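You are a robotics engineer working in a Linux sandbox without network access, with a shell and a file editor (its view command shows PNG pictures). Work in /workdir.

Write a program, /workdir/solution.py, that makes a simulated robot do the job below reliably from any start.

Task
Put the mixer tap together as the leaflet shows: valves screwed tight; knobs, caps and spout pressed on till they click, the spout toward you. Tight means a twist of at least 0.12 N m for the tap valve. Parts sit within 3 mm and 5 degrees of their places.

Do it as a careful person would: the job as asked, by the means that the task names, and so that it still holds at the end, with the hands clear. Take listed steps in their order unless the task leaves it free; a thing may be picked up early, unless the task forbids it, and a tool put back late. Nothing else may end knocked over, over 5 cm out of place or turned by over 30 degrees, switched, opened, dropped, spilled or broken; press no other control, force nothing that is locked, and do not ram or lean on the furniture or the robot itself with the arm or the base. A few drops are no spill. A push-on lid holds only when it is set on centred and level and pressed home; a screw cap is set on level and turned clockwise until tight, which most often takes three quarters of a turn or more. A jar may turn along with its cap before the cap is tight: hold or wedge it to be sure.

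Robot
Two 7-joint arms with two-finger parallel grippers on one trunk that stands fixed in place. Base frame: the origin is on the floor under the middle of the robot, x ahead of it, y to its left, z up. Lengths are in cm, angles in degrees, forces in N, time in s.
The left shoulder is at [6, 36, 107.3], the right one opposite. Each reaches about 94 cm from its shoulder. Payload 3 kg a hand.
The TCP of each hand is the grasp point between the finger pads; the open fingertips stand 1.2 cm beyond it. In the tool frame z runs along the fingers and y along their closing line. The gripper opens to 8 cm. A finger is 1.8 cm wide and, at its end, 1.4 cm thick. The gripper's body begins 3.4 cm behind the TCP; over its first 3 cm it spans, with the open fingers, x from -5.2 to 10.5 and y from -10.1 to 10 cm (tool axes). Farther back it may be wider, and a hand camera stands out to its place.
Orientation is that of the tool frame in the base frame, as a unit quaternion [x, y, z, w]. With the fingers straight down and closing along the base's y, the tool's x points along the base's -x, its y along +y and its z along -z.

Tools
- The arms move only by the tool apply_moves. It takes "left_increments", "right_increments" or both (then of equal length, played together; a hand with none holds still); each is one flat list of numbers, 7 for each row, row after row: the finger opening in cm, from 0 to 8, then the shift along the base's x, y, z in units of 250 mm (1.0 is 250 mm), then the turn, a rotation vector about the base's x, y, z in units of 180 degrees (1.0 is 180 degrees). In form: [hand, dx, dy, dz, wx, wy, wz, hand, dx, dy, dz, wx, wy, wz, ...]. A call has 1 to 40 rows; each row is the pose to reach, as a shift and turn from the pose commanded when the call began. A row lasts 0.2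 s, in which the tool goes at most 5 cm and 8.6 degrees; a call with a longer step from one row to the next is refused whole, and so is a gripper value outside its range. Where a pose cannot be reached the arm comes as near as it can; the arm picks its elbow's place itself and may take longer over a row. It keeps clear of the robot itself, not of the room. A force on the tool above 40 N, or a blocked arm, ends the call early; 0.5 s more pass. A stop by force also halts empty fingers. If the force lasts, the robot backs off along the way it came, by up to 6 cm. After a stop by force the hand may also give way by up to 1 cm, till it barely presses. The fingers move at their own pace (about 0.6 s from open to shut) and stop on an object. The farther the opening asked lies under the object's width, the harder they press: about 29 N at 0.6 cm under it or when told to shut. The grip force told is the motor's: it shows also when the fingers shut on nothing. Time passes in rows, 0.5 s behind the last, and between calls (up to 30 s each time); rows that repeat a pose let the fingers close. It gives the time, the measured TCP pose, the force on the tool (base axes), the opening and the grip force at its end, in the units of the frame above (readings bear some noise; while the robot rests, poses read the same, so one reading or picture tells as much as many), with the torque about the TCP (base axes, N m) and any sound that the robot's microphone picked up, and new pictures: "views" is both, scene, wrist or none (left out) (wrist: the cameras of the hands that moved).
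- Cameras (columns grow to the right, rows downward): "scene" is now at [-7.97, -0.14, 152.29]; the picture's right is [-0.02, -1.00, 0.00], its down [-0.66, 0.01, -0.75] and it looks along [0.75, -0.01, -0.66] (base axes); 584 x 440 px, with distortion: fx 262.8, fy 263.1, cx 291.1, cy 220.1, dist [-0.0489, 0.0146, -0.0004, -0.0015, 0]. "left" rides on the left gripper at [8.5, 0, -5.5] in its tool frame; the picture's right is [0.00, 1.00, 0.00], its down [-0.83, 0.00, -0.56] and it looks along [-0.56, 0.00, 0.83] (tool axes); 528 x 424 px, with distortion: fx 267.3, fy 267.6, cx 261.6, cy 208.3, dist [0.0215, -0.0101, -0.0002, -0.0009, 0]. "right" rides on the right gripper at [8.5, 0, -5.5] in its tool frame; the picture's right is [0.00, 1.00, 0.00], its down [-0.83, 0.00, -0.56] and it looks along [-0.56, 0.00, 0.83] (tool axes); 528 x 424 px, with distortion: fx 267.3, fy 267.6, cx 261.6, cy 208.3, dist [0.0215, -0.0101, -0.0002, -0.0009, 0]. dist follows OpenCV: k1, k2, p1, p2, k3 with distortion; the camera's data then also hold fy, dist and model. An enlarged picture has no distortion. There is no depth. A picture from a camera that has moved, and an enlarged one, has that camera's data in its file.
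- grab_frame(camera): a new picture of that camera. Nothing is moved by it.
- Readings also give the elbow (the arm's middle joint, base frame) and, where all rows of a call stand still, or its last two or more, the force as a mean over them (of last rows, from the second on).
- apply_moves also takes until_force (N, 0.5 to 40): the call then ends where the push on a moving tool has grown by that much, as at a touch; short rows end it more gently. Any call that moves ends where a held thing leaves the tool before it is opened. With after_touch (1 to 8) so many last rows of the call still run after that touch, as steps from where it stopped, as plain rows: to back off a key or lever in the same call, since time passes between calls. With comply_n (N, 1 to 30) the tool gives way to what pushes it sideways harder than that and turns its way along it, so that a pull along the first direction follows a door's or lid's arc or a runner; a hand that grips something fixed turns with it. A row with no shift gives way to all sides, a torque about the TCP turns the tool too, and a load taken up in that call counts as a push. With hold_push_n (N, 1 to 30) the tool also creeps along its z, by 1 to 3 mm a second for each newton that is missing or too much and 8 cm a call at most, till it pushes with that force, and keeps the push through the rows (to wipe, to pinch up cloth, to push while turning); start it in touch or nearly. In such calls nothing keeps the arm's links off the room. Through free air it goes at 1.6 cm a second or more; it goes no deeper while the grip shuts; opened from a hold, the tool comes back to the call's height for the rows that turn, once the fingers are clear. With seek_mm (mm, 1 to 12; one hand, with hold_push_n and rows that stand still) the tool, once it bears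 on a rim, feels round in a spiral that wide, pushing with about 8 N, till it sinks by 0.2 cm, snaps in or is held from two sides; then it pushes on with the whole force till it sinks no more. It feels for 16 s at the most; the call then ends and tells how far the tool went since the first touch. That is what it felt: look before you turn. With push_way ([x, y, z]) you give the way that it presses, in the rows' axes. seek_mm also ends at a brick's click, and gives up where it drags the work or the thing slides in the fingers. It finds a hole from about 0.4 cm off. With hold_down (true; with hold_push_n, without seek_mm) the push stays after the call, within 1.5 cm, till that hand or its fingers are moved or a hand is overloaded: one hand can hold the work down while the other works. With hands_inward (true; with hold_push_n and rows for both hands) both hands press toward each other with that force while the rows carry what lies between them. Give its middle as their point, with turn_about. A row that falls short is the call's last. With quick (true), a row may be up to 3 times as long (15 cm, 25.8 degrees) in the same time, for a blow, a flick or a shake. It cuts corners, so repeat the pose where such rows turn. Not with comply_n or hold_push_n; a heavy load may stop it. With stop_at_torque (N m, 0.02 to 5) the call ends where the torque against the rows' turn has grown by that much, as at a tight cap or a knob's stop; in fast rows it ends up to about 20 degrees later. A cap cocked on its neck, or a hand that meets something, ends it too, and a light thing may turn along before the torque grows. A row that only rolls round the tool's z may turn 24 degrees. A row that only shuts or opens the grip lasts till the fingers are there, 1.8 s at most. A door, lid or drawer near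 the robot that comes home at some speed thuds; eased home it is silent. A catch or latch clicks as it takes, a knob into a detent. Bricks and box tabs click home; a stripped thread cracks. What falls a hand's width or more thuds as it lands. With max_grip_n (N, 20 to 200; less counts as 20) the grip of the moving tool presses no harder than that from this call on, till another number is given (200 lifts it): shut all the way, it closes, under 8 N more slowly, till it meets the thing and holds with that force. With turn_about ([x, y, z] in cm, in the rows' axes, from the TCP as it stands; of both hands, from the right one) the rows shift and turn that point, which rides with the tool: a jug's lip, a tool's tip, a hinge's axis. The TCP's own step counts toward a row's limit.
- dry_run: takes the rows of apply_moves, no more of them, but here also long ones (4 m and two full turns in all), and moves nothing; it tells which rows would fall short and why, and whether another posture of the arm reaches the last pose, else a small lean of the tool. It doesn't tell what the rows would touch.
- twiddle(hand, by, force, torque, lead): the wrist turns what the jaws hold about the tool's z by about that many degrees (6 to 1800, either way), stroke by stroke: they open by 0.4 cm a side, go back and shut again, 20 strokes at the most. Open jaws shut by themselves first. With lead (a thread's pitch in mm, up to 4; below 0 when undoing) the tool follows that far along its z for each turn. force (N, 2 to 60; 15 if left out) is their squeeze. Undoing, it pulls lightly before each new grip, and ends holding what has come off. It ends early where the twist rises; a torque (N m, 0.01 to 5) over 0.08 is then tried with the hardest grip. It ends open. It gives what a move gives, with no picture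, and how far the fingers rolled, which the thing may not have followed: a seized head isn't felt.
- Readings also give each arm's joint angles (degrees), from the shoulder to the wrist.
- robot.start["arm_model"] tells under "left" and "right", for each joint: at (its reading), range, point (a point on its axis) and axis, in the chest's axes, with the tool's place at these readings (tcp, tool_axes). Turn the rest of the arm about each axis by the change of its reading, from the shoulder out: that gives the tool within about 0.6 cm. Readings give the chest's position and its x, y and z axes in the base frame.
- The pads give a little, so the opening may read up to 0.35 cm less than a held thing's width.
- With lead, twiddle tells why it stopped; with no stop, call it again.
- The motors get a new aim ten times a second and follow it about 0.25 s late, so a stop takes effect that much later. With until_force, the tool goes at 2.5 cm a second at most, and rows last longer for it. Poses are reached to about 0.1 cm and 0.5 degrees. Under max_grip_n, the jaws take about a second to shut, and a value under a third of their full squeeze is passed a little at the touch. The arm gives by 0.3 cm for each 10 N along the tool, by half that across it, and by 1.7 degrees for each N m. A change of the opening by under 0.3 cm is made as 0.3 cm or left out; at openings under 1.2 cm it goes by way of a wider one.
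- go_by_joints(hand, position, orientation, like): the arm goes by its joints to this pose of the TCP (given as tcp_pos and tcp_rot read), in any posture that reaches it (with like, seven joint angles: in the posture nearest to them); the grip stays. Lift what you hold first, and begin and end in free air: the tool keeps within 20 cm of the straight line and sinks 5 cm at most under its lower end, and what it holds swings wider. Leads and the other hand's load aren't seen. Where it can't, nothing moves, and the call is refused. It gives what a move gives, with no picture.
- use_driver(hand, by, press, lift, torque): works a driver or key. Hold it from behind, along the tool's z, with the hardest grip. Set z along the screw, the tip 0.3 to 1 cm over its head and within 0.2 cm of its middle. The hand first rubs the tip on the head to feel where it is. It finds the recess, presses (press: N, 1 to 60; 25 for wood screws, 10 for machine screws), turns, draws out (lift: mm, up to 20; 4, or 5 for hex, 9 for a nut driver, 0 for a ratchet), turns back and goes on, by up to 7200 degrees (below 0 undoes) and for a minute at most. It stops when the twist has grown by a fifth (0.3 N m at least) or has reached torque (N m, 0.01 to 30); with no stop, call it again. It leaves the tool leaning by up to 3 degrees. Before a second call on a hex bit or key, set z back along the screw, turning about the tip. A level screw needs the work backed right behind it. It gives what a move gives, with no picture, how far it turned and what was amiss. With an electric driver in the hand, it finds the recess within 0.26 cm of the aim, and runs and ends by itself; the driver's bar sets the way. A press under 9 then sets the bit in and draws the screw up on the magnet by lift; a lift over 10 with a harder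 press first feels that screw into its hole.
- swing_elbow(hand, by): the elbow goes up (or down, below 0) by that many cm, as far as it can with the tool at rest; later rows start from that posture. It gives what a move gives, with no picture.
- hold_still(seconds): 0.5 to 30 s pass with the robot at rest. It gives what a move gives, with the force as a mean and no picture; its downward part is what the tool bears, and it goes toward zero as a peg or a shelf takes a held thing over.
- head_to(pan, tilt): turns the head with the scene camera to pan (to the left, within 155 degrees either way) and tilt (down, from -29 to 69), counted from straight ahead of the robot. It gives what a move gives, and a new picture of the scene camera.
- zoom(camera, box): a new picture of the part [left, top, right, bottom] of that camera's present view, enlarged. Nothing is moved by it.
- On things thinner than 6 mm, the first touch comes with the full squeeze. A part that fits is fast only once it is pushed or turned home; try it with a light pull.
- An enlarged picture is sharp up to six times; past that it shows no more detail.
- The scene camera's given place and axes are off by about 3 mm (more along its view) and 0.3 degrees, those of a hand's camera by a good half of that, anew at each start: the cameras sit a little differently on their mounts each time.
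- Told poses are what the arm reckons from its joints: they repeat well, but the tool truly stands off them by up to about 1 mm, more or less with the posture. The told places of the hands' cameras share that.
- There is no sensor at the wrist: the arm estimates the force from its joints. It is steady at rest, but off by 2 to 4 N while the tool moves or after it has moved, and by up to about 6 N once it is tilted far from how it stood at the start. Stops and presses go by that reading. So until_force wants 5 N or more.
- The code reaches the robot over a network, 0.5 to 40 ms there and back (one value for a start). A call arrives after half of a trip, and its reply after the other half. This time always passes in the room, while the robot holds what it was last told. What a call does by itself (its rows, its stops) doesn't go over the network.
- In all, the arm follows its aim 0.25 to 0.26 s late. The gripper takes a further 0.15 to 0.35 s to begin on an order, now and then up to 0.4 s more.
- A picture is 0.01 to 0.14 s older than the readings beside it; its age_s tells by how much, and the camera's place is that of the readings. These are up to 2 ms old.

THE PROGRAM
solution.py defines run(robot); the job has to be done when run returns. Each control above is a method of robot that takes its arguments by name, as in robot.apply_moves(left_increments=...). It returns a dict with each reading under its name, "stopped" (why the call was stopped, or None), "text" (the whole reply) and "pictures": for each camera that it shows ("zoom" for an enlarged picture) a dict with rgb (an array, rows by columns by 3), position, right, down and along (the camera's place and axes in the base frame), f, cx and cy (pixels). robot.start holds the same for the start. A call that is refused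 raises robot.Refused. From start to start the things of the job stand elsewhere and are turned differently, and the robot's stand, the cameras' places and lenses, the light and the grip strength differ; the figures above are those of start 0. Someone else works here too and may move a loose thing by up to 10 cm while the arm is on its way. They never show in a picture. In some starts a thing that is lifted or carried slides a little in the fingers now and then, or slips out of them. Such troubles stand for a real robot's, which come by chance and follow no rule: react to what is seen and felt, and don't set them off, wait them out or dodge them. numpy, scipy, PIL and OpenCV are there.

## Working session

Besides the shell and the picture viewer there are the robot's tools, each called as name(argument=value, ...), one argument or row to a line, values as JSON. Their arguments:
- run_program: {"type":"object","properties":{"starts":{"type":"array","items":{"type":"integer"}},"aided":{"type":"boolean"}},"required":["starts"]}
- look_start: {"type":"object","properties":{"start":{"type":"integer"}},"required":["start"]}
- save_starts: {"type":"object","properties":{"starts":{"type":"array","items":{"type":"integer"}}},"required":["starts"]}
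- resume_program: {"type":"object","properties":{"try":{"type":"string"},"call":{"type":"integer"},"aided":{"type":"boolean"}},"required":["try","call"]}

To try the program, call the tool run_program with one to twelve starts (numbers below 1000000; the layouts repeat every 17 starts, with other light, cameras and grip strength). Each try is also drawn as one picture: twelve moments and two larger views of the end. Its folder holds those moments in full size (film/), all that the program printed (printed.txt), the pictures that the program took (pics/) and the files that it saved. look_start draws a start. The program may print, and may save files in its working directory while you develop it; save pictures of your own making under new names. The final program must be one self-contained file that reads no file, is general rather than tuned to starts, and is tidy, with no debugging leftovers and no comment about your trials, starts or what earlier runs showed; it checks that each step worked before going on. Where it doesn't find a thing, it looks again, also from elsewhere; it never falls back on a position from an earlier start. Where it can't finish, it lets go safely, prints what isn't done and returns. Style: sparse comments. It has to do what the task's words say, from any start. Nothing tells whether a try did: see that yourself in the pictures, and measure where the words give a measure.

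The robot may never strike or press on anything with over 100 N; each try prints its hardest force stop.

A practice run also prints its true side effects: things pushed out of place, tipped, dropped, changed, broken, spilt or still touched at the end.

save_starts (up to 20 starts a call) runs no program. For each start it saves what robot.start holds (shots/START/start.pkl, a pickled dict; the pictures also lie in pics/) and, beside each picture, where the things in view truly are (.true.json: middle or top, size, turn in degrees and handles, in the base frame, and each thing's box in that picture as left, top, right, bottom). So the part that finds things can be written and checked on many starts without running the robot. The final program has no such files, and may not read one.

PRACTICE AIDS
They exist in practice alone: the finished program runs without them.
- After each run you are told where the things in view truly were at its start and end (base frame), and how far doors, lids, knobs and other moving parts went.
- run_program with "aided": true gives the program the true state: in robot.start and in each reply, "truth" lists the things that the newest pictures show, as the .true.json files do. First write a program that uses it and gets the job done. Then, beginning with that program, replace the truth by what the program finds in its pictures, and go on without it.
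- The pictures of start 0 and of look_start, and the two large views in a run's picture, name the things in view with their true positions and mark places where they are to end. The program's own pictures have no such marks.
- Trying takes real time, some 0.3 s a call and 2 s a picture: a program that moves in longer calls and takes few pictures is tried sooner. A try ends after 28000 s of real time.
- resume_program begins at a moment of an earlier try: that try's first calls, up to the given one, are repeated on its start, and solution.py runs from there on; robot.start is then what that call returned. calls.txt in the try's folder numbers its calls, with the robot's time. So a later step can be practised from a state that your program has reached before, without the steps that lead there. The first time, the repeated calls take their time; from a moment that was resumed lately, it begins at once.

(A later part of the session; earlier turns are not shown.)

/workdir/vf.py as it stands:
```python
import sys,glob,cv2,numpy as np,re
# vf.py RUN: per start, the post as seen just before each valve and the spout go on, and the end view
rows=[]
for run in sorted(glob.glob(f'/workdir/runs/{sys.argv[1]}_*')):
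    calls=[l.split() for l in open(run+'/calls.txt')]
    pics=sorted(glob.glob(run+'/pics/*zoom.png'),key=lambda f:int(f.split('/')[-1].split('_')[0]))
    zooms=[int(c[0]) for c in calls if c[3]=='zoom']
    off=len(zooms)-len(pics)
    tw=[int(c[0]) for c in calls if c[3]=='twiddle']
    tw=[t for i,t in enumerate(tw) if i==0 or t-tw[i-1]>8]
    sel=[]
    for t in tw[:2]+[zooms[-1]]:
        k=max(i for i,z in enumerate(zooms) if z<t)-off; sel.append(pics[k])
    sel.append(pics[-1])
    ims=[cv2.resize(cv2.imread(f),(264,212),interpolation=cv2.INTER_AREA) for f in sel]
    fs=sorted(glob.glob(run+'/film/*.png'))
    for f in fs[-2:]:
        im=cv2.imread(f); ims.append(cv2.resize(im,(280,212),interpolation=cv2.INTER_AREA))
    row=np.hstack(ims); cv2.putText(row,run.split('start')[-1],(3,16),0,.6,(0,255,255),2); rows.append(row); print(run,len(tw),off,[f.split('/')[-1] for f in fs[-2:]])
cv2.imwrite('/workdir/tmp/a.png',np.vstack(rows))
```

View /workdir/tmp/b.png

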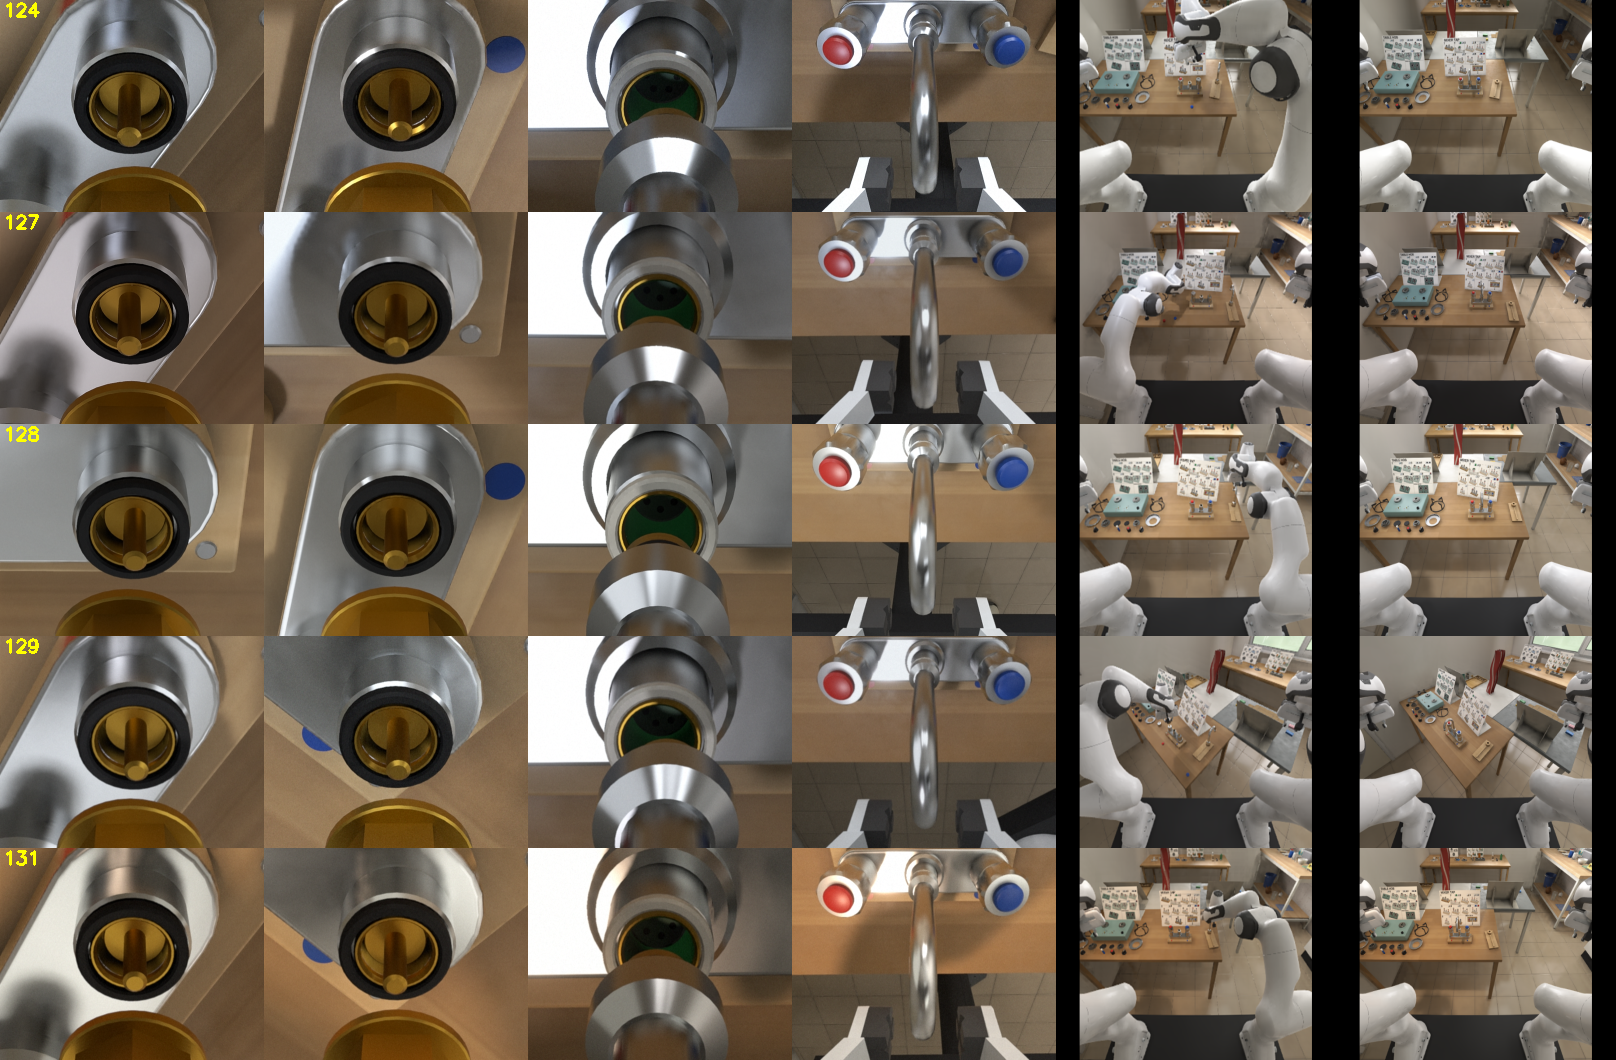

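View /workdir/tmp/a.png

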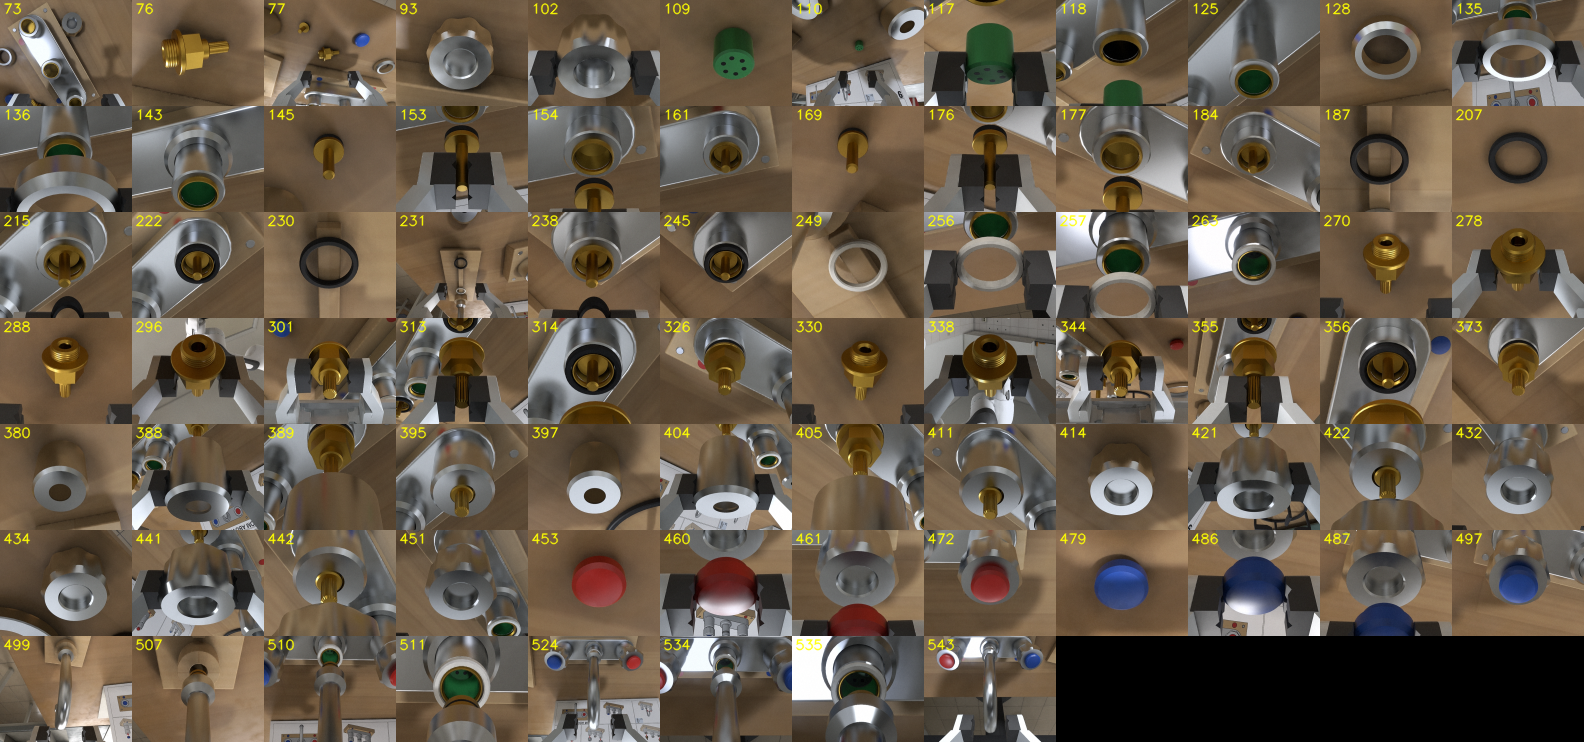

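```bash
cd /workdir && grep -n -B12 -A6 twiddle runs/060_start124/calls.txt | cut -d- -f2- | tr '\n' ';' ; echo; sed -n 44,80p src/85_fitter.py; grep -h "event" runs/05[0-2]*/notes.txt runs/04[7-9]*/notes.txt runs/059*/notes.txt | grep -i "40 N\|above 40\|overload\|force on the tool" | cut -c1-260 | head -20
```

```text
273 667.0 s apply_moves;274 670.1 s apply_moves;275 670.1 s zoom;276 670.8 s zoom;277 672.0 s apply_moves;278 674.0 s apply_moves;279 675.6 s apply_moves;280 677.1 s apply_moves;281 678.6 s apply_moves;282 679.6 s apply_moves;283 680.7 s apply_moves;284 682.1 s apply_moves;285:285 752.2 s twiddle;286 753.5 s apply_moves;287 753.5 s zoom;288 758.3 s apply_moves;289 763.2 s go_by_joints;290 766.0 s apply_moves;291 766.0 s zoom;-;313 809.2 s apply_moves;314 812.9 s apply_moves;315 813.0 s zoom;316 813.9 s zoom;317 815.3 s apply_moves;318 817.2 s apply_moves;319 818.3 s apply_moves;320 819.6 s apply_moves;321 821.0 s apply_moves;322 821.9 s apply_moves;323 823.6 s apply_moves;324 825.0 s apply_moves;325:325 888.3 s twiddle;326 889.4 s apply_moves;327 890.3 s apply_moves;328 892.9 s apply_moves;329 893.9 s apply_moves;330:330 908.1 s twiddle;331 909.4 s apply_moves;332 909.4 s zoom;333 916.6 s apply_moves;334 920.3 s go_by_joints;335 921.8 s apply_moves;336 924.2 s apply_moves;

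    def fit(self, step, way):
        hand, thing, kind = way.hand, way.hand.load, step.kind
        hand.clicked = False
        foot = self.lower(hand, step, way.tool, self.bench.goal(step, 0).r)
        if kind in (KNOB, SPOUT) and not hand.press() and not self.holds_fast(hand):
            hand.line(hand.pose + 3 * Z, step=1)
            raise Trouble(f"the {kind.name} didn't click")
        self.let_go(hand)
        self.secure(hand, thing, step, foot)

    def secure(self, hand, thing, step, foot):
        """Makes a part on its post fast, and checks that it sits right."""
        kind, thing.step = thing.kind, step
        for _ in range(3):
            fast = True
            if kind is VALVE:
                fast = self.screw(hand, foot)
            elif kind in CAPS:
                fast = hand.clicked or self.push_home(hand, foot + (step.home + kind.shape.top) * Z)
            hand.line(hand.pose + 7 * Z, step=2.5)
            if not (self.inspect(hand, thing, step, foot) or self.inspect_from_above(hand, thing, step, foot)):
                self.lose(thing, "isn't on its post")
            note("seated", True, self.seated(thing, step, foot), fast)
            if fast and self.seated(thing, step, foot):
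                return
            if kind.shape is O_RING:
                hand = self.nudge(thing, step, foot)
            elif kind not in CAPS:
                break
        if kind is VALVE and fast:
            self.unscrew(hand, thing, foot)
        if not (kind in (KNOB, SPOUT, *CAPS) and fast):
            thing.step = None
            raise Trouble(f"the {kind.name} doesn't sit right")

    def look_on_post(self, thing, step):
185 event right apply_moves stopped in row 1 (right hand): the force on the tool passed its limit at 40 N (the readings are from after the stop); the commanded pose is now the measured one ['stops so far: 1, the hardest at 40 N', 'stopped in row 1 (right hand)
228 event left twiddle the twist at the wrist rose to the torque asked for ['stops so far: 1, the hardest at 40 N', 'fingers rolled: 12.0', 'strokes: 2', 'stopped: the twist at the wrist rose to the torque asked for'] [69.77  25.91  84.054] 3.72
263 event left apply_moves stopped in row 5 (left hand): the force on the tool changed by as much as was asked; the commanded pose now lies on the row's line, as far along as the tool got ['heard: snap', "stopped in row 5 (left hand): the force on the tool cha
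329 event left apply_moves stopped in row 22 (left hand): the force on the tool passed its limit at 46 N (the readings are from after the stop); the commanded pose is now the measured one ['stops so far: 1, the hardest at 46 N', 'stopped in row 22 (left hand):
333 event left apply_moves stopped in row 6 (left hand): the force on the tool passed its limit at 44 N (the readings are from after the stop); the commanded pose is now the measured one ['stops so far: 2, the hardest at 46 N', 'stopped in row 6 (left hand): t
336 event left apply_moves stopped in row 14 (left hand): the force on the tool passed its limit at 53 N (the readings are from after the stop); the commanded pose is now the measured one ['stops so far: 3, the hardest at 53 N', 'stopped in row 14 (left hand):
339 event left apply_moves stopped in row 14 (left hand): the force on the tool passed its limit at 49 N (the readings are from after the stop); the commanded pose is now the measured one ['stops so far: 4, the hardest at 53 N', 'stopped in row 14 (left hand):
192 event left apply_moves stopped in row 1 (left hand): the force on the tool passed its limit at 40 N (the readings are from after the stop); the commanded pose is now the measured one ['stops so far: 1, the hardest at 40 N', 'stopped in row 1 (left hand): t
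255 event left twiddle the twist at the wrist rose to the torque asked for ['stops so far: 1, the hardest at 40 N', 'fingers rolled: 11.0', 'strokes: 2', 'stopped: the twist at the wrist rose to the torque asked for'] [75.97  12.54  83.971] 3.47
279 event right twiddle the twist at the wrist rose to the torque asked for ['stops so far: 1, the hardest at 40 N', 'fingers rolled: 82.0', 'strokes: 3', 'stopped: the twist at the wrist rose to the torque asked for'] [76.06  -2.6   83.931] 3.4
329 event left apply_moves None ['heard: snap', 'stops so far: 1, the hardest at 40 N'] [75.95  12.6   85.991] 4.36
342 event left apply_moves None ['heard: snap', 'stops so far: 1, the hardest at 40 N'] [75.98  -2.58  85.971] 4.37
356 event left apply_moves None ['heard: snap', 'stops so far: 1, the hardest at 40 N'] [76.02  12.54  89.131] 0.0
368 event left apply_moves stopped in row 5 (left hand): the force on the tool changed by as much as was asked; the commanded pose now lies on the row's line, as far along as the tool got ['heard: snap', 'stops so far: 1, the hardest at 40 N', "stopped in row 
385 event right apply_moves None ['heard: snap', 'stops so far: 1, the hardest at 40 N'] [75.23   5.02  94.611] 1.76
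418 event left apply_moves stopped in row 5 (left hand): the force on the tool changed by as much as was asked; the commanded pose now lies on the row's line, as far along as the tool got ['heard: snap', "stopped in row 5 (left hand): the force on the tool cha
247 event left apply_moves stopped in row 5 (left hand): the force on the tool changed by as much as was asked; the commanded pose now lies on the row's line, as far along as the tool got ['heard: snap', "stopped in row 5 (left hand): the force on the tool cha
280 event left apply_moves stopped in row 5 (left hand): the force on the tool changed by as much as was asked; the commanded pose now lies on the row's line, as far along as the tool got ['heard: snap', "stopped in row 5 (left hand): the force on the tool cha
116 event left apply_moves stopped in row 1 (left hand): the force on the tool passed its limit at 40 N (the readings are from after the stop); the commanded pose is now the measured one ['stops so far: 1, the hardest at 40 N', 'stopped in row 1 (left hand): t
167 event left twiddle the twist at the wrist rose to the torque asked for ['stops so far: 1, the hardest at 40 N', 'fingers rolled: 2.0', 'strokes: 2', 'stopped: the twist at the wrist rose to the torque asked for'] [76.07  12.59  84.099] 3.47
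```

run_program(
  starts=[132,133,134,135,136,137],
)

```text
start 132: the program ran to its end; ended at 1047 s after 428 calls; force stops 0; side effects: none; picture: runs/061_start132/film.png
truly, at the start (base frame, cm): valve seal middle [40.9, -1.3, 76.4], turned 144.0 degrees; valve seal middle [45.0, -4.2, 76.4], turned 144.0 degrees; spout ring middle [49.0, -7.2, 76.4], turned 144.0 degrees; spout collar middle [69.8, 8.3, 74.6], turned 13.0 degrees; flow insert middle [59.8, 29.3, 74.8], turned 2.0 degrees; washer jumper middle [58.1, 34.1, 75.4], turned -43.0 degrees; valve shroud middle [87.8, 37.6, 76.1], turned 90.0 degrees; washer jumper middle [48.0, 12.8, 75.4], turned 58.0 degrees; valve shroud middle [52.3, 4.2, 76.1], turned 88.0 degrees; tap valve middle [51.1, 23.8, 75.1], turned -144.0 degrees; tap knob middle [78.1, 36.7, 75.5], turned -50.0 degrees; red index cap middle [70.5, 33.6, 74.8], turned -28.0 degrees; tap valve middle [43.4, 21.3, 75.1], turned -15.0 degrees; tap knob middle [74.7, 48.9, 75.5], turned 62.0 degrees; blue index cap middle [77.8, 20.1, 74.8], turned 82.0 degrees; swan-neck spout middle [56.5, -12.6, 83.1], turned 54.0 degrees
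truly, at the end (base frame, cm): spout ring middle [64.3, 20.5, 84.0], turned -166.0 degrees; spout collar middle [64.4, 20.5, 80.2], turned 118.0 degrees; flow insert middle [64.3, 20.5, 80.6], turned 2.0 degrees; washer jumper middle [69.8, 25.8, 81.6], turned -58.0 degrees; valve shroud middle [59.0, 15.1, 81.7], turned 59.0 degrees; washer jumper middle [59.0, 15.2, 81.6], turned 57.0 degrees; valve shroud middle [69.6, 25.9, 81.7], turned 119.0 degrees; tap valve middle [59.0, 15.1, 83.3], turned 180.0 degrees; tap knob middle [59.0, 15.1, 85.5], turned -50.0 degrees; red index cap middle [69.7, 25.9, 87.3], turned -44.0 degrees; tap valve middle [69.7, 25.9, 83.3], turned -148.0 degrees; tap knob middle [69.7, 25.9, 85.5], turned 33.0 degrees; blue index cap middle [59.0, 15.1, 87.3], turned 81.0 degrees; swan-neck spout middle [61.2, 23.5, 90.0], turned -134.0 degrees; leaflet middle [70.8, -58.1, 87.3], turned 45.0 degrees
The tap is assembled.

start 133: the program ran to its end; ended at 1015 s after 425 calls; force stops 0; side effects: none; picture: runs/061_start133/film.png
truly, at the start (base frame, cm): valve seal middle [37.3, 5.2, 76.4], turned 135.0 degrees; valve seal middle [40.8, 1.6, 76.4], turned 135.0 degrees; spout ring middle [44.3, -1.9, 76.4], turned 135.0 degrees; spout collar middle [63.5, 6.2, 74.6], turned 52.0 degrees; flow insert middle [42.4, 17.4, 74.8], turned 10.0 degrees; washer jumper middle [51.7, 20.1, 75.4], turned 12.0 degrees; valve shroud middle [77.7, 14.7, 76.1], turned 175.0 degrees; washer jumper middle [49.7, 5.1, 75.4], turned -134.0 degrees; valve shroud middle [36.5, 15.1, 76.1], turned -57.0 degrees; tap valve middle [84.3, 36.7, 75.1], turned 63.0 degrees; tap knob middle [78.7, 30.9, 75.5], turned 159.0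 degrees; red index cap middle [65.4, 43.0, 74.8], turned 136.0 degrees; tap valve middle [55.2, 26.0, 75.1], turned -173.0 degrees; tap knob middle [62.2, 35.2, 75.5], turned 30.0 degrees; blue index cap middle [69.3, 9.7, 74.8], turned 37.0 degrees; swan-neck spout middle [50.9, -8.5, 83.1], turned 45.0 degrees
truly, at the end (base frame, cm): spout ring middle [64.4, 20.5, 84.0], turned 160.0 degrees; spout collar middle [64.4, 20.5, 80.2], turned 64.0 degrees; washer jumper middle [58.9, 15.2, 81.6], turned -3.0 degrees; valve shroud middle [59.0, 15.1, 81.7], turned 130.0 degrees; washer jumper middle [69.7, 25.8, 81.6], turned -104.0 degrees; valve shroud middle [69.8, 25.9, 81.7], turned 4.0 degrees; tap valve middle [59.0, 15.1, 83.3], turned 101.0 degrees; tap knob middle [59.0, 15.1, 85.5], turned 144.0 degrees; red index cap middle [69.7, 25.9, 87.3], turned 122.0 degrees; tap valve middle [69.7, 25.9, 83.3], turned -71.0 degrees; tap knob middle [69.7, 25.9, 85.5], turned 0.0 degrees; blue index cap middle [59.0, 15.1, 87.3], turned 37.0 degrees; swan-neck spout middle [61.3, 23.5, 90.0], turned -135.0 degrees; leaflet middle [70.8, -58.1, 87.3], turned 45.0 degrees
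The tap is assembled.

start 134: the program ran to its end; ended at 1170 s after 478 calls; force stops 0; side effects: none; picture: runs/061_start134/film.png
truly, at the start (base frame, cm): valve seal middle [54.8, -11.9, 76.4], turned 141.0 degrees; spout ring middle [58.7, -15.0, 76.4], turned 141.0 degrees; spout collar middle [51.6, 5.8, 74.6], turned 63.0 degrees; flow insert middle [67.2, 35.8, 74.8], turned 70.0 degrees; washer jumper middle [58.3, -1.3, 75.4], turned 50.0 degrees; valve shroud middle [59.8, 22.6, 76.1], turned 55.0 degrees; washer jumper middle [88.8, 11.9, 75.4], turned 131.0 degrees; valve shroud middle [69.3, -4.1, 76.1], turned 108.0 degrees; tap valve middle [73.7, 3.9, 75.1], turned 40.0 degrees; tap knob middle [74.7, 36.9, 75.5], turned 157.0 degrees; red index cap middle [82.0, 29.0, 74.8], turned -17.0 degrees; tap valve middle [61.6, 13.4, 75.1], turned -21.0 degrees; tap knob middle [70.0, 27.5, 75.5], turned 57.0 degrees; blue index cap middle [46.7, 1.9, 74.8], turned 76.0 degrees; swan-neck spout middle [65.9, -20.8, 83.1], turned 51.0 degrees; parts board middle [57.0, -13.6, 75.7], turned -129.0 degrees
truly, at the end (base frame, cm): spout ring middle [71.4, 13.4, 84.0], turned 160.0 degrees; spout collar middle [71.5, 13.4, 80.2], turned 77.0 degrees; flow insert middle [71.4, 13.4, 80.6], turned 55.0 degrees; washer jumper middle [76.7, 18.8, 81.6], turned 80.0 degrees; valve shroud middle [76.8, 18.7, 81.7], turned 25.0 degrees; washer jumper middle [66.0, 8.1, 81.6], turned 116.0 degrees; valve shroud middle [66.1, 8.0, 81.7], turned 150.0 degrees; tap valve middle [66.0, 8.1, 83.3], turned -104.0 degrees; tap knob middle [76.8, 18.8, 85.5], turned 141.0 degrees; red index cap middle [76.8, 18.8, 87.3], turned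 -33.0 degrees; tap valve middle [76.8, 18.8, 83.3], turned -75.0 degrees; tap knob middle [66.0, 8.1, 85.6], turned 29.0 degrees; blue index cap middle [66.0, 8.1, 87.3], turned 62.0 degrees; swan-neck spout middle [68.4, 16.5, 90.0], turned -135.0 degrees
Trying again: the left forearm hangs too low.
Trying again: the tap knob slipped out of the hand.
The tap is assembled.

start 135: the program ran to its end; ended at 1211 s after 474 calls; force stops 0; side effects: none; picture: runs/061_start135/film.png
truly, at the start (base frame, cm): valve seal middle [73.1, -21.0, 76.4], turned -169.0 degrees; valve seal middle [78.0, -20.0, 76.4], turned -169.0 degrees; spout ring middle [82.9, -19.1, 76.4], turned -169.0 degrees; spout collar middle [60.8, 2.3, 74.6], turned 179.0 degrees; flow insert middle [79.8, 27.8, 74.8], turned -4.0 degrees; washer jumper middle [81.3, -5.3, 75.4], turned 134.0 degrees; valve shroud middle [62.0, 24.2, 76.1], turned -14.0 degrees; washer jumper middle [58.4, -16.0, 75.4], turned -104.0 degrees; valve shroud middle [86.9, 16.7, 76.1], turned -65.0 degrees; tap valve middle [70.9, 41.5, 75.1], turned -124.0 degrees; tap knob middle [79.5, 36.9, 75.5], turned -81.0 degrees; red index cap middle [60.7, 36.6, 74.8], turned 81.0 degrees; tap valve middle [63.3, -9.2, 75.1], turned 125.0 degrees; tap knob middle [72.3, 27.9, 75.5], turned -4.0 degrees; blue index cap middle [58.4, -3.8, 74.8], turned 96.0 degrees; swan-neck spout middle [92.1, -17.3, 83.1], turned 101.0 degrees
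truly, at the end (base frame, cm): valve seal middle [76.0, 17.6, 81.6], turned -146.0 degrees; spout ring middle [76.0, 10.0, 84.0], turned -119.0 degrees; spout collar middle [76.1, 10.0, 80.2], turned 178.0 degrees; flow insert middle [76.0, 10.0, 80.6], turned -27.0 degrees; washer jumper middle [76.0, 2.4, 81.6], turned 135.0 degrees; valve shroud middle [76.0, 17.6, 81.7], turned 1.0 degrees; valve shroud middle [76.0, 2.4, 81.7], turned -51.0 degrees; tap valve middle [76.0, 2.4, 83.3], turned -119.0 degrees; tap knob middle [76.0, 2.4, 85.5], turned -96.0 degrees; red index cap middle [76.0, 17.6, 87.3], turned 77.0 degrees; tap valve middle [76.0, 17.6, 83.3], turned -120.0 degrees; tap knob middle [76.0, 17.6, 85.5], turned -19.0 degrees; blue index cap middle [76.0, 2.4, 87.3], turned 126.0 degrees; swan-neck spout middle [71.7, 10.0, 90.0], turned -90.0 degrees; hob knob middle [61.2, 60.2, 75.2], turned -110.0 degrees; igniter button cap middle [61.0, 70.6, 75.6], turned 180.0 degrees
Trying again: the red index cap is no longer where it was.
The tap is assembled.

start 136: the program ran to its end; ended at 1208 s after 479 calls; force stops 0; side effects: none; picture: runs/061_start136/film.png
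truly, at the start (base frame, cm): valve seal middle [70.4, -23.0, 76.4], turned 173.0 degrees; valve seal middle [75.4, -23.6, 76.4], turned 173.0 degrees; spout ring middle [80.4, -24.3, 76.4], turned 173.0 degrees; spout collar middle [64.7, 3.6, 74.6], turned 126.0 degrees; flow insert middle [58.4, -8.1, 74.8], turned 17.0 degrees; washer jumper middle [63.8, 12.3, 75.4], turned 37.0 degrees; valve shroud middle [85.7, 23.3, 76.1], turned 55.0 degrees; washer jumper middle [81.6, -10.1, 75.4], turned 25.0 degrees; valve shroud middle [86.2, 4.7, 76.1], turned 147.0 degrees; tap valve middle [64.1, -5.1, 75.1], turned 39.0 degrees; tap knob middle [72.8, 27.4, 75.5], turned 81.0 degrees; red index cap middle [90.0, 29.8, 74.8], turned 1.0 degrees; tap valve middle [69.9, -4.2, 75.1], turned -83.0 degrees; tap knob middle [64.4, 23.3, 75.5], turned -144.0 degrees; blue index cap middle [69.7, -11.2, 74.8], turned -70.0 degrees; swan-neck spout middle [89.6, -25.5, 83.1], turned 83.0 degrees
truly, at the end (base frame, cm): valve seal middle [76.0, -2.6, 81.6], turned -135.0 degrees; valve seal middle [76.0, 12.6, 81.6], turned -128.0 degrees; spout ring middle [76.0, 5.0, 84.0], turned -149.0 degrees; spout collar middle [76.0, 5.0, 80.2], turned 112.0 degrees; flow insert middle [76.0, 5.0, 80.6], turned 32.0 degrees; washer jumper middle [75.9, 12.6, 81.6], turned 37.0 degrees; valve shroud middle [76.0, -2.6, 81.7], turned -5.0 degrees; washer jumper middle [76.1, -2.6, 81.6], turned 26.0 degrees; valve shroud middle [76.0, 12.7, 81.7], turned -164.0 degrees; tap valve middle [76.0, 12.6, 83.3], turned -152.0 degrees; tap knob middle [76.0, -2.6, 85.5], turned 51.0 degrees; red index cap middle [76.0, 12.6, 87.3], turned -9.0 degrees; tap valve middle [76.0,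 -2.6, 83.3], turned 45.0 degrees; tap knob middle [76.0, 12.6, 85.5], turned 155.0 degrees; blue index cap middle [76.0, -2.6, 87.4], turned -70.0 degrees; swan-neck spout middle [71.7, 4.9, 90.0], turned -89.0 degrees
The tap is assembled.

start 137: the program ran to its end; ended at 1212 s after 480 calls; force stops 0; side effects: none; picture: runs/061_start137/film.png
truly, at the start (base frame, cm): valve seal middle [42.0, 0.1, 76.4], turned 130.0 degrees; valve seal middle [45.2, -3.8, 76.4], turned 130.0 degrees; spout ring middle [48.4, -7.6, 76.4], turned 130.0 degrees; spout collar middle [75.6, 37.1, 74.6], turned 81.0 degrees; flow insert middle [59.5, 28.4, 74.8], turned -46.0 degrees; washer jumper middle [48.4, 20.5, 75.4], turned 71.0 degrees; valve shroud middle [81.1, 21.7, 76.1], turned 27.0 degrees; washer jumper middle [45.9, 13.3, 75.4], turned 34.0 degrees; valve shroud middle [62.9, 4.8, 76.1], turned -102.0 degrees; tap valve middle [72.3, 13.2, 75.1], turned 175.0 degrees; tap knob middle [84.4, 30.6, 75.5], turned -158.0 degrees; red index cap middle [81.2, 43.6, 74.8], turned 61.0 degrees; tap valve middle [57.8, 34.7, 75.1], turned 139.0 degrees; tap knob middle [76.2, 51.5, 75.5], turned -109.0 degrees; blue index cap middle [36.2, 7.2, 74.8], turned 101.0 degrees; swan-neck spout middle [54.4, -14.7, 83.1], turned 40.0 degrees
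truly, at the end (base frame, cm): spout ring middle [64.3, 20.5, 84.0], turned 179.0 degrees; spout collar middle [64.3, 20.5, 80.2], turned 65.0 degrees; flow insert middle [64.4, 20.5, 80.6], turned -46.0 degrees; washer jumper middle [69.7, 25.9, 81.6], turned 86.0 degrees; valve shroud middle [69.8, 25.8, 81.7], turned -3.0 degrees; washer jumper middle [58.9, 15.1, 81.6], turned 18.0 degrees; valve shroud middle [59.0, 15.2, 81.7], turned -117.0 degrees; tap valve middle [59.0, 15.1, 83.3], turned -105.0 degrees; tap knob middle [59.0, 15.1, 85.5], turned -157.0 degrees; red index cap middle [69.7, 25.9, 87.3], turned 46.0 degrees; tap valve middle [69.7, 25.9, 83.3], turned -88.0 degrees; tap knob middle [69.7, 25.9, 85.6], turned -138.0 degrees; blue index cap middle [59.0, 15.1, 87.3], turned 87.0 degrees; swan-neck spout middle [61.3, 23.5, 90.0], turned -135.0 degrees; leaflet middle [70.8, -58.1, 87.3], turned 45.0 degrees
Trying again: the tap knob is no longer where it was.
Trying again: the tap knob can't be got at.
The tap is assembled.
```

```bash
cd /workdir && python vf.py 061 && cmp solution.py final.py && echo same && grep -n "#" solution.py | cut -c1-150; grep -nE "open\(|print\(|truth|note\(|imwrite|import " solution.py
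```

```text
/workdir/runs/061_start132 2 0 ['10_885s.png', '11_1047s.png']
/workdir/runs/061_start133 2 0 ['10_855s.png', '11_1015s.png']
/workdir/runs/061_start134 2 0 ['10_964s.png', '11_1170s.png']
/workdir/runs/061_start135 2 0 ['10_1150s.png', '11_1211s.png']
/workdir/runs/061_start136 2 0 ['10_991s.png', '11_1208s.png']
/workdir/runs/061_start137 2 0 ['10_1128s.png', '11_1212s.png']
same
51:# ---------------------------------------------------------------- pictures
53:# Colours as the shift of log(red / green) and log(blue / green) from the table's wood.
210:# ---------------------------------------------------------------- shapes
463:# ---------------------------------------------------------------- the kit
464:# Heights count from a part's foot, and on the tap and the rack from the table.
586:# ---------------------------------------------------------------- finding things
778:# ---------------------------------------------------------------- kinematics
892:# ---------------------------------------------------------------- clearance
1019:# ---------------------------------------------------------------- hands
1313:# ---------------------------------------------------------------- grips
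1447:# ---------------------------------------------------------------- the bench
1449:# A part's post, and its foot's height over the post's shoulder: clear of all, the lowest and the highest at
1450:# which it is let go, and in the end.
1629:# ---------------------------------------------------------------- planning
1852:# ---------------------------------------------------------------- looking round
2050:# ---------------------------------------------------------------- handling parts
2281:# ---------------------------------------------------------------- work at the tap
2468:# ---------------------------------------------------------------- the job
2:import contextlib
3:import functools
4:import itertools
5:import re
6:from collections import namedtuple
8:import cv2
9:import numpy as np
10:from scipy.spatial.transform import Rotation
2586:                print(f"Trying again: {trouble}.")
2601:                print(f"Trying again: {trouble}.")
2642:            print(f"Stopped: {trouble}.")
2644:    print("Not fitted: " + ", ".join(left) + "." if left else "The tap is assembled.")
```

View /workdir/tmp/a.png

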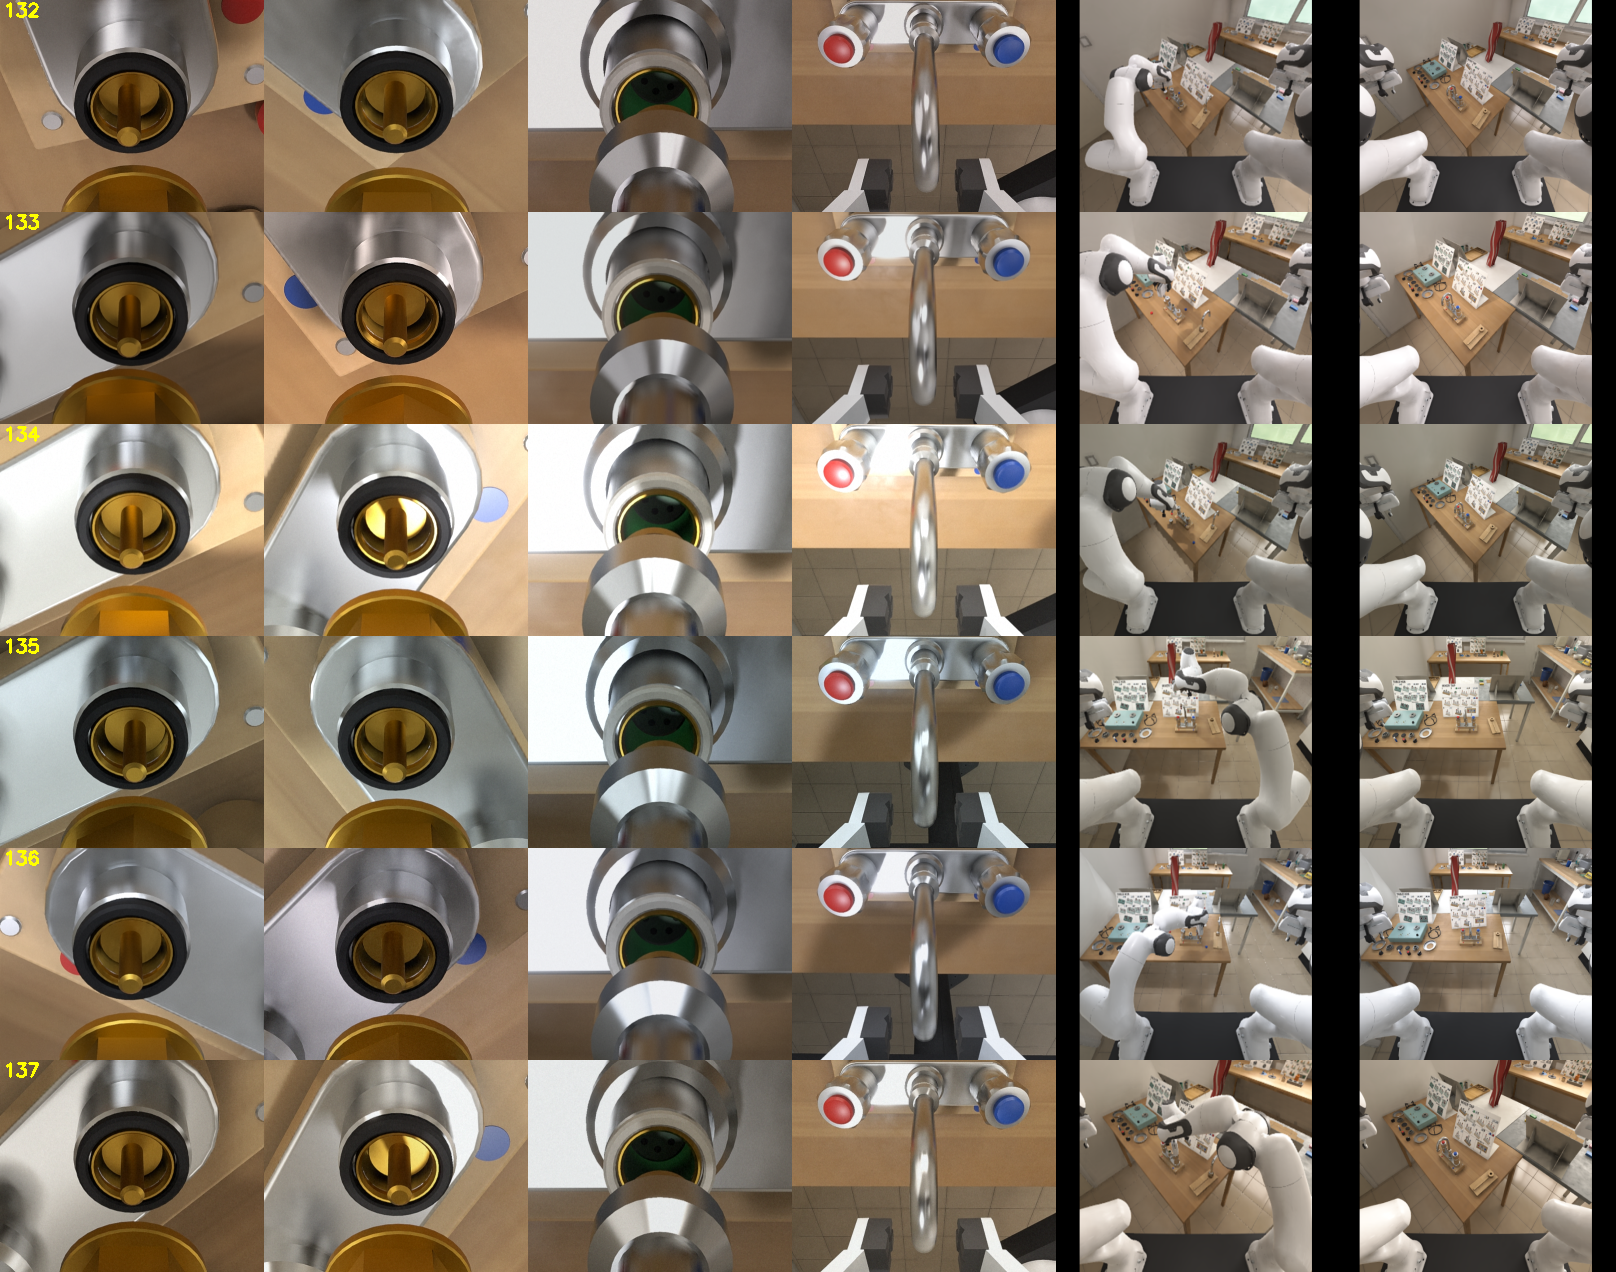

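run_program(
  starts=[6],
  aided=true,
)

```text
start 6: the program ran to its end; ended at 1219 s after 471 calls; force stops 0; side effects: none; picture: runs/062_start6/film.png
truly, at the start (base frame, cm): valve seal middle [70.6, -24.1, 76.4], turned 171.0 degrees; valve seal middle [75.5, -24.8, 76.4], turned 171.0 degrees; spout ring middle [80.5, -25.6, 76.4], turned 171.0 degrees; spout collar middle [83.1, -14.3, 74.6], turned 142.0 degrees; flow insert middle [58.9, 46.6, 74.8], turned -135.0 degrees; washer jumper middle [66.7, 15.3, 75.4], turned -30.0 degrees; valve shroud middle [67.0, 25.6, 76.1], turned -11.0 degrees; washer jumper middle [62.5, -4.7, 75.4], turned 142.0 degrees; valve shroud middle [87.6, -5.1, 76.1], turned 109.0 degrees; tap valve middle [83.7, 35.3, 75.1], turned 43.0 degrees; tap knob middle [73.0, 32.6, 75.5], turned 157.0 degrees; red index cap middle [86.6, 22.4, 74.8], turned 174.0 degrees; tap valve middle [62.3, 7.7, 75.1], turned -136.0 degrees; tap knob middle [79.9, 24.2, 75.5], turned 142.0 degrees; blue index cap middle [55.3, -4.7, 74.7], turned -144.0 degrees; swan-neck spout middle [89.6, -27.0, 83.1], turned 81.0 degrees
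truly, at the end (base frame, cm): spout ring middle [76.0, 4.9, 84.0], turned -162.0 degrees; spout collar middle [76.0, 5.0, 80.2], turned 142.0 degrees; flow insert middle [76.0, 5.0, 80.6], turned 180.0 degrees; washer jumper middle [75.9, -2.7, 81.6], turned -46.0 degrees; valve shroud middle [76.0, 12.6, 81.7], turned 19.0 degrees; washer jumper middle [75.9, 12.6, 81.6], turned 157.0 degrees; valve shroud middle [76.1, -2.6, 81.7], turned 109.0 degrees; tap valve middle [76.0, -2.6, 83.3], turned 104.0 degrees; tap knob middle [76.0, 12.6, 85.5], turned 142.0 degrees; red index cap middle [76.0, 12.6, 87.3], turned 174.0 degrees; tap valve middle [76.0, 12.6, 83.3], turned -91.0 degrees; tap knob middle [76.0, -2.6, 85.5], turned 171.0 degrees; blue index cap middle [76.0, -2.6, 87.3], turned -159.0 degrees; swan-neck spout middle [71.7, 4.9, 90.0], turned -89.0 degrees; igniter button cap middle [61.0, 65.6, 75.6], turned 180.0 degrees; hob knob middle [61.2, 55.2, 75.2], turned -110.0 degrees
The tap is assembled.
```

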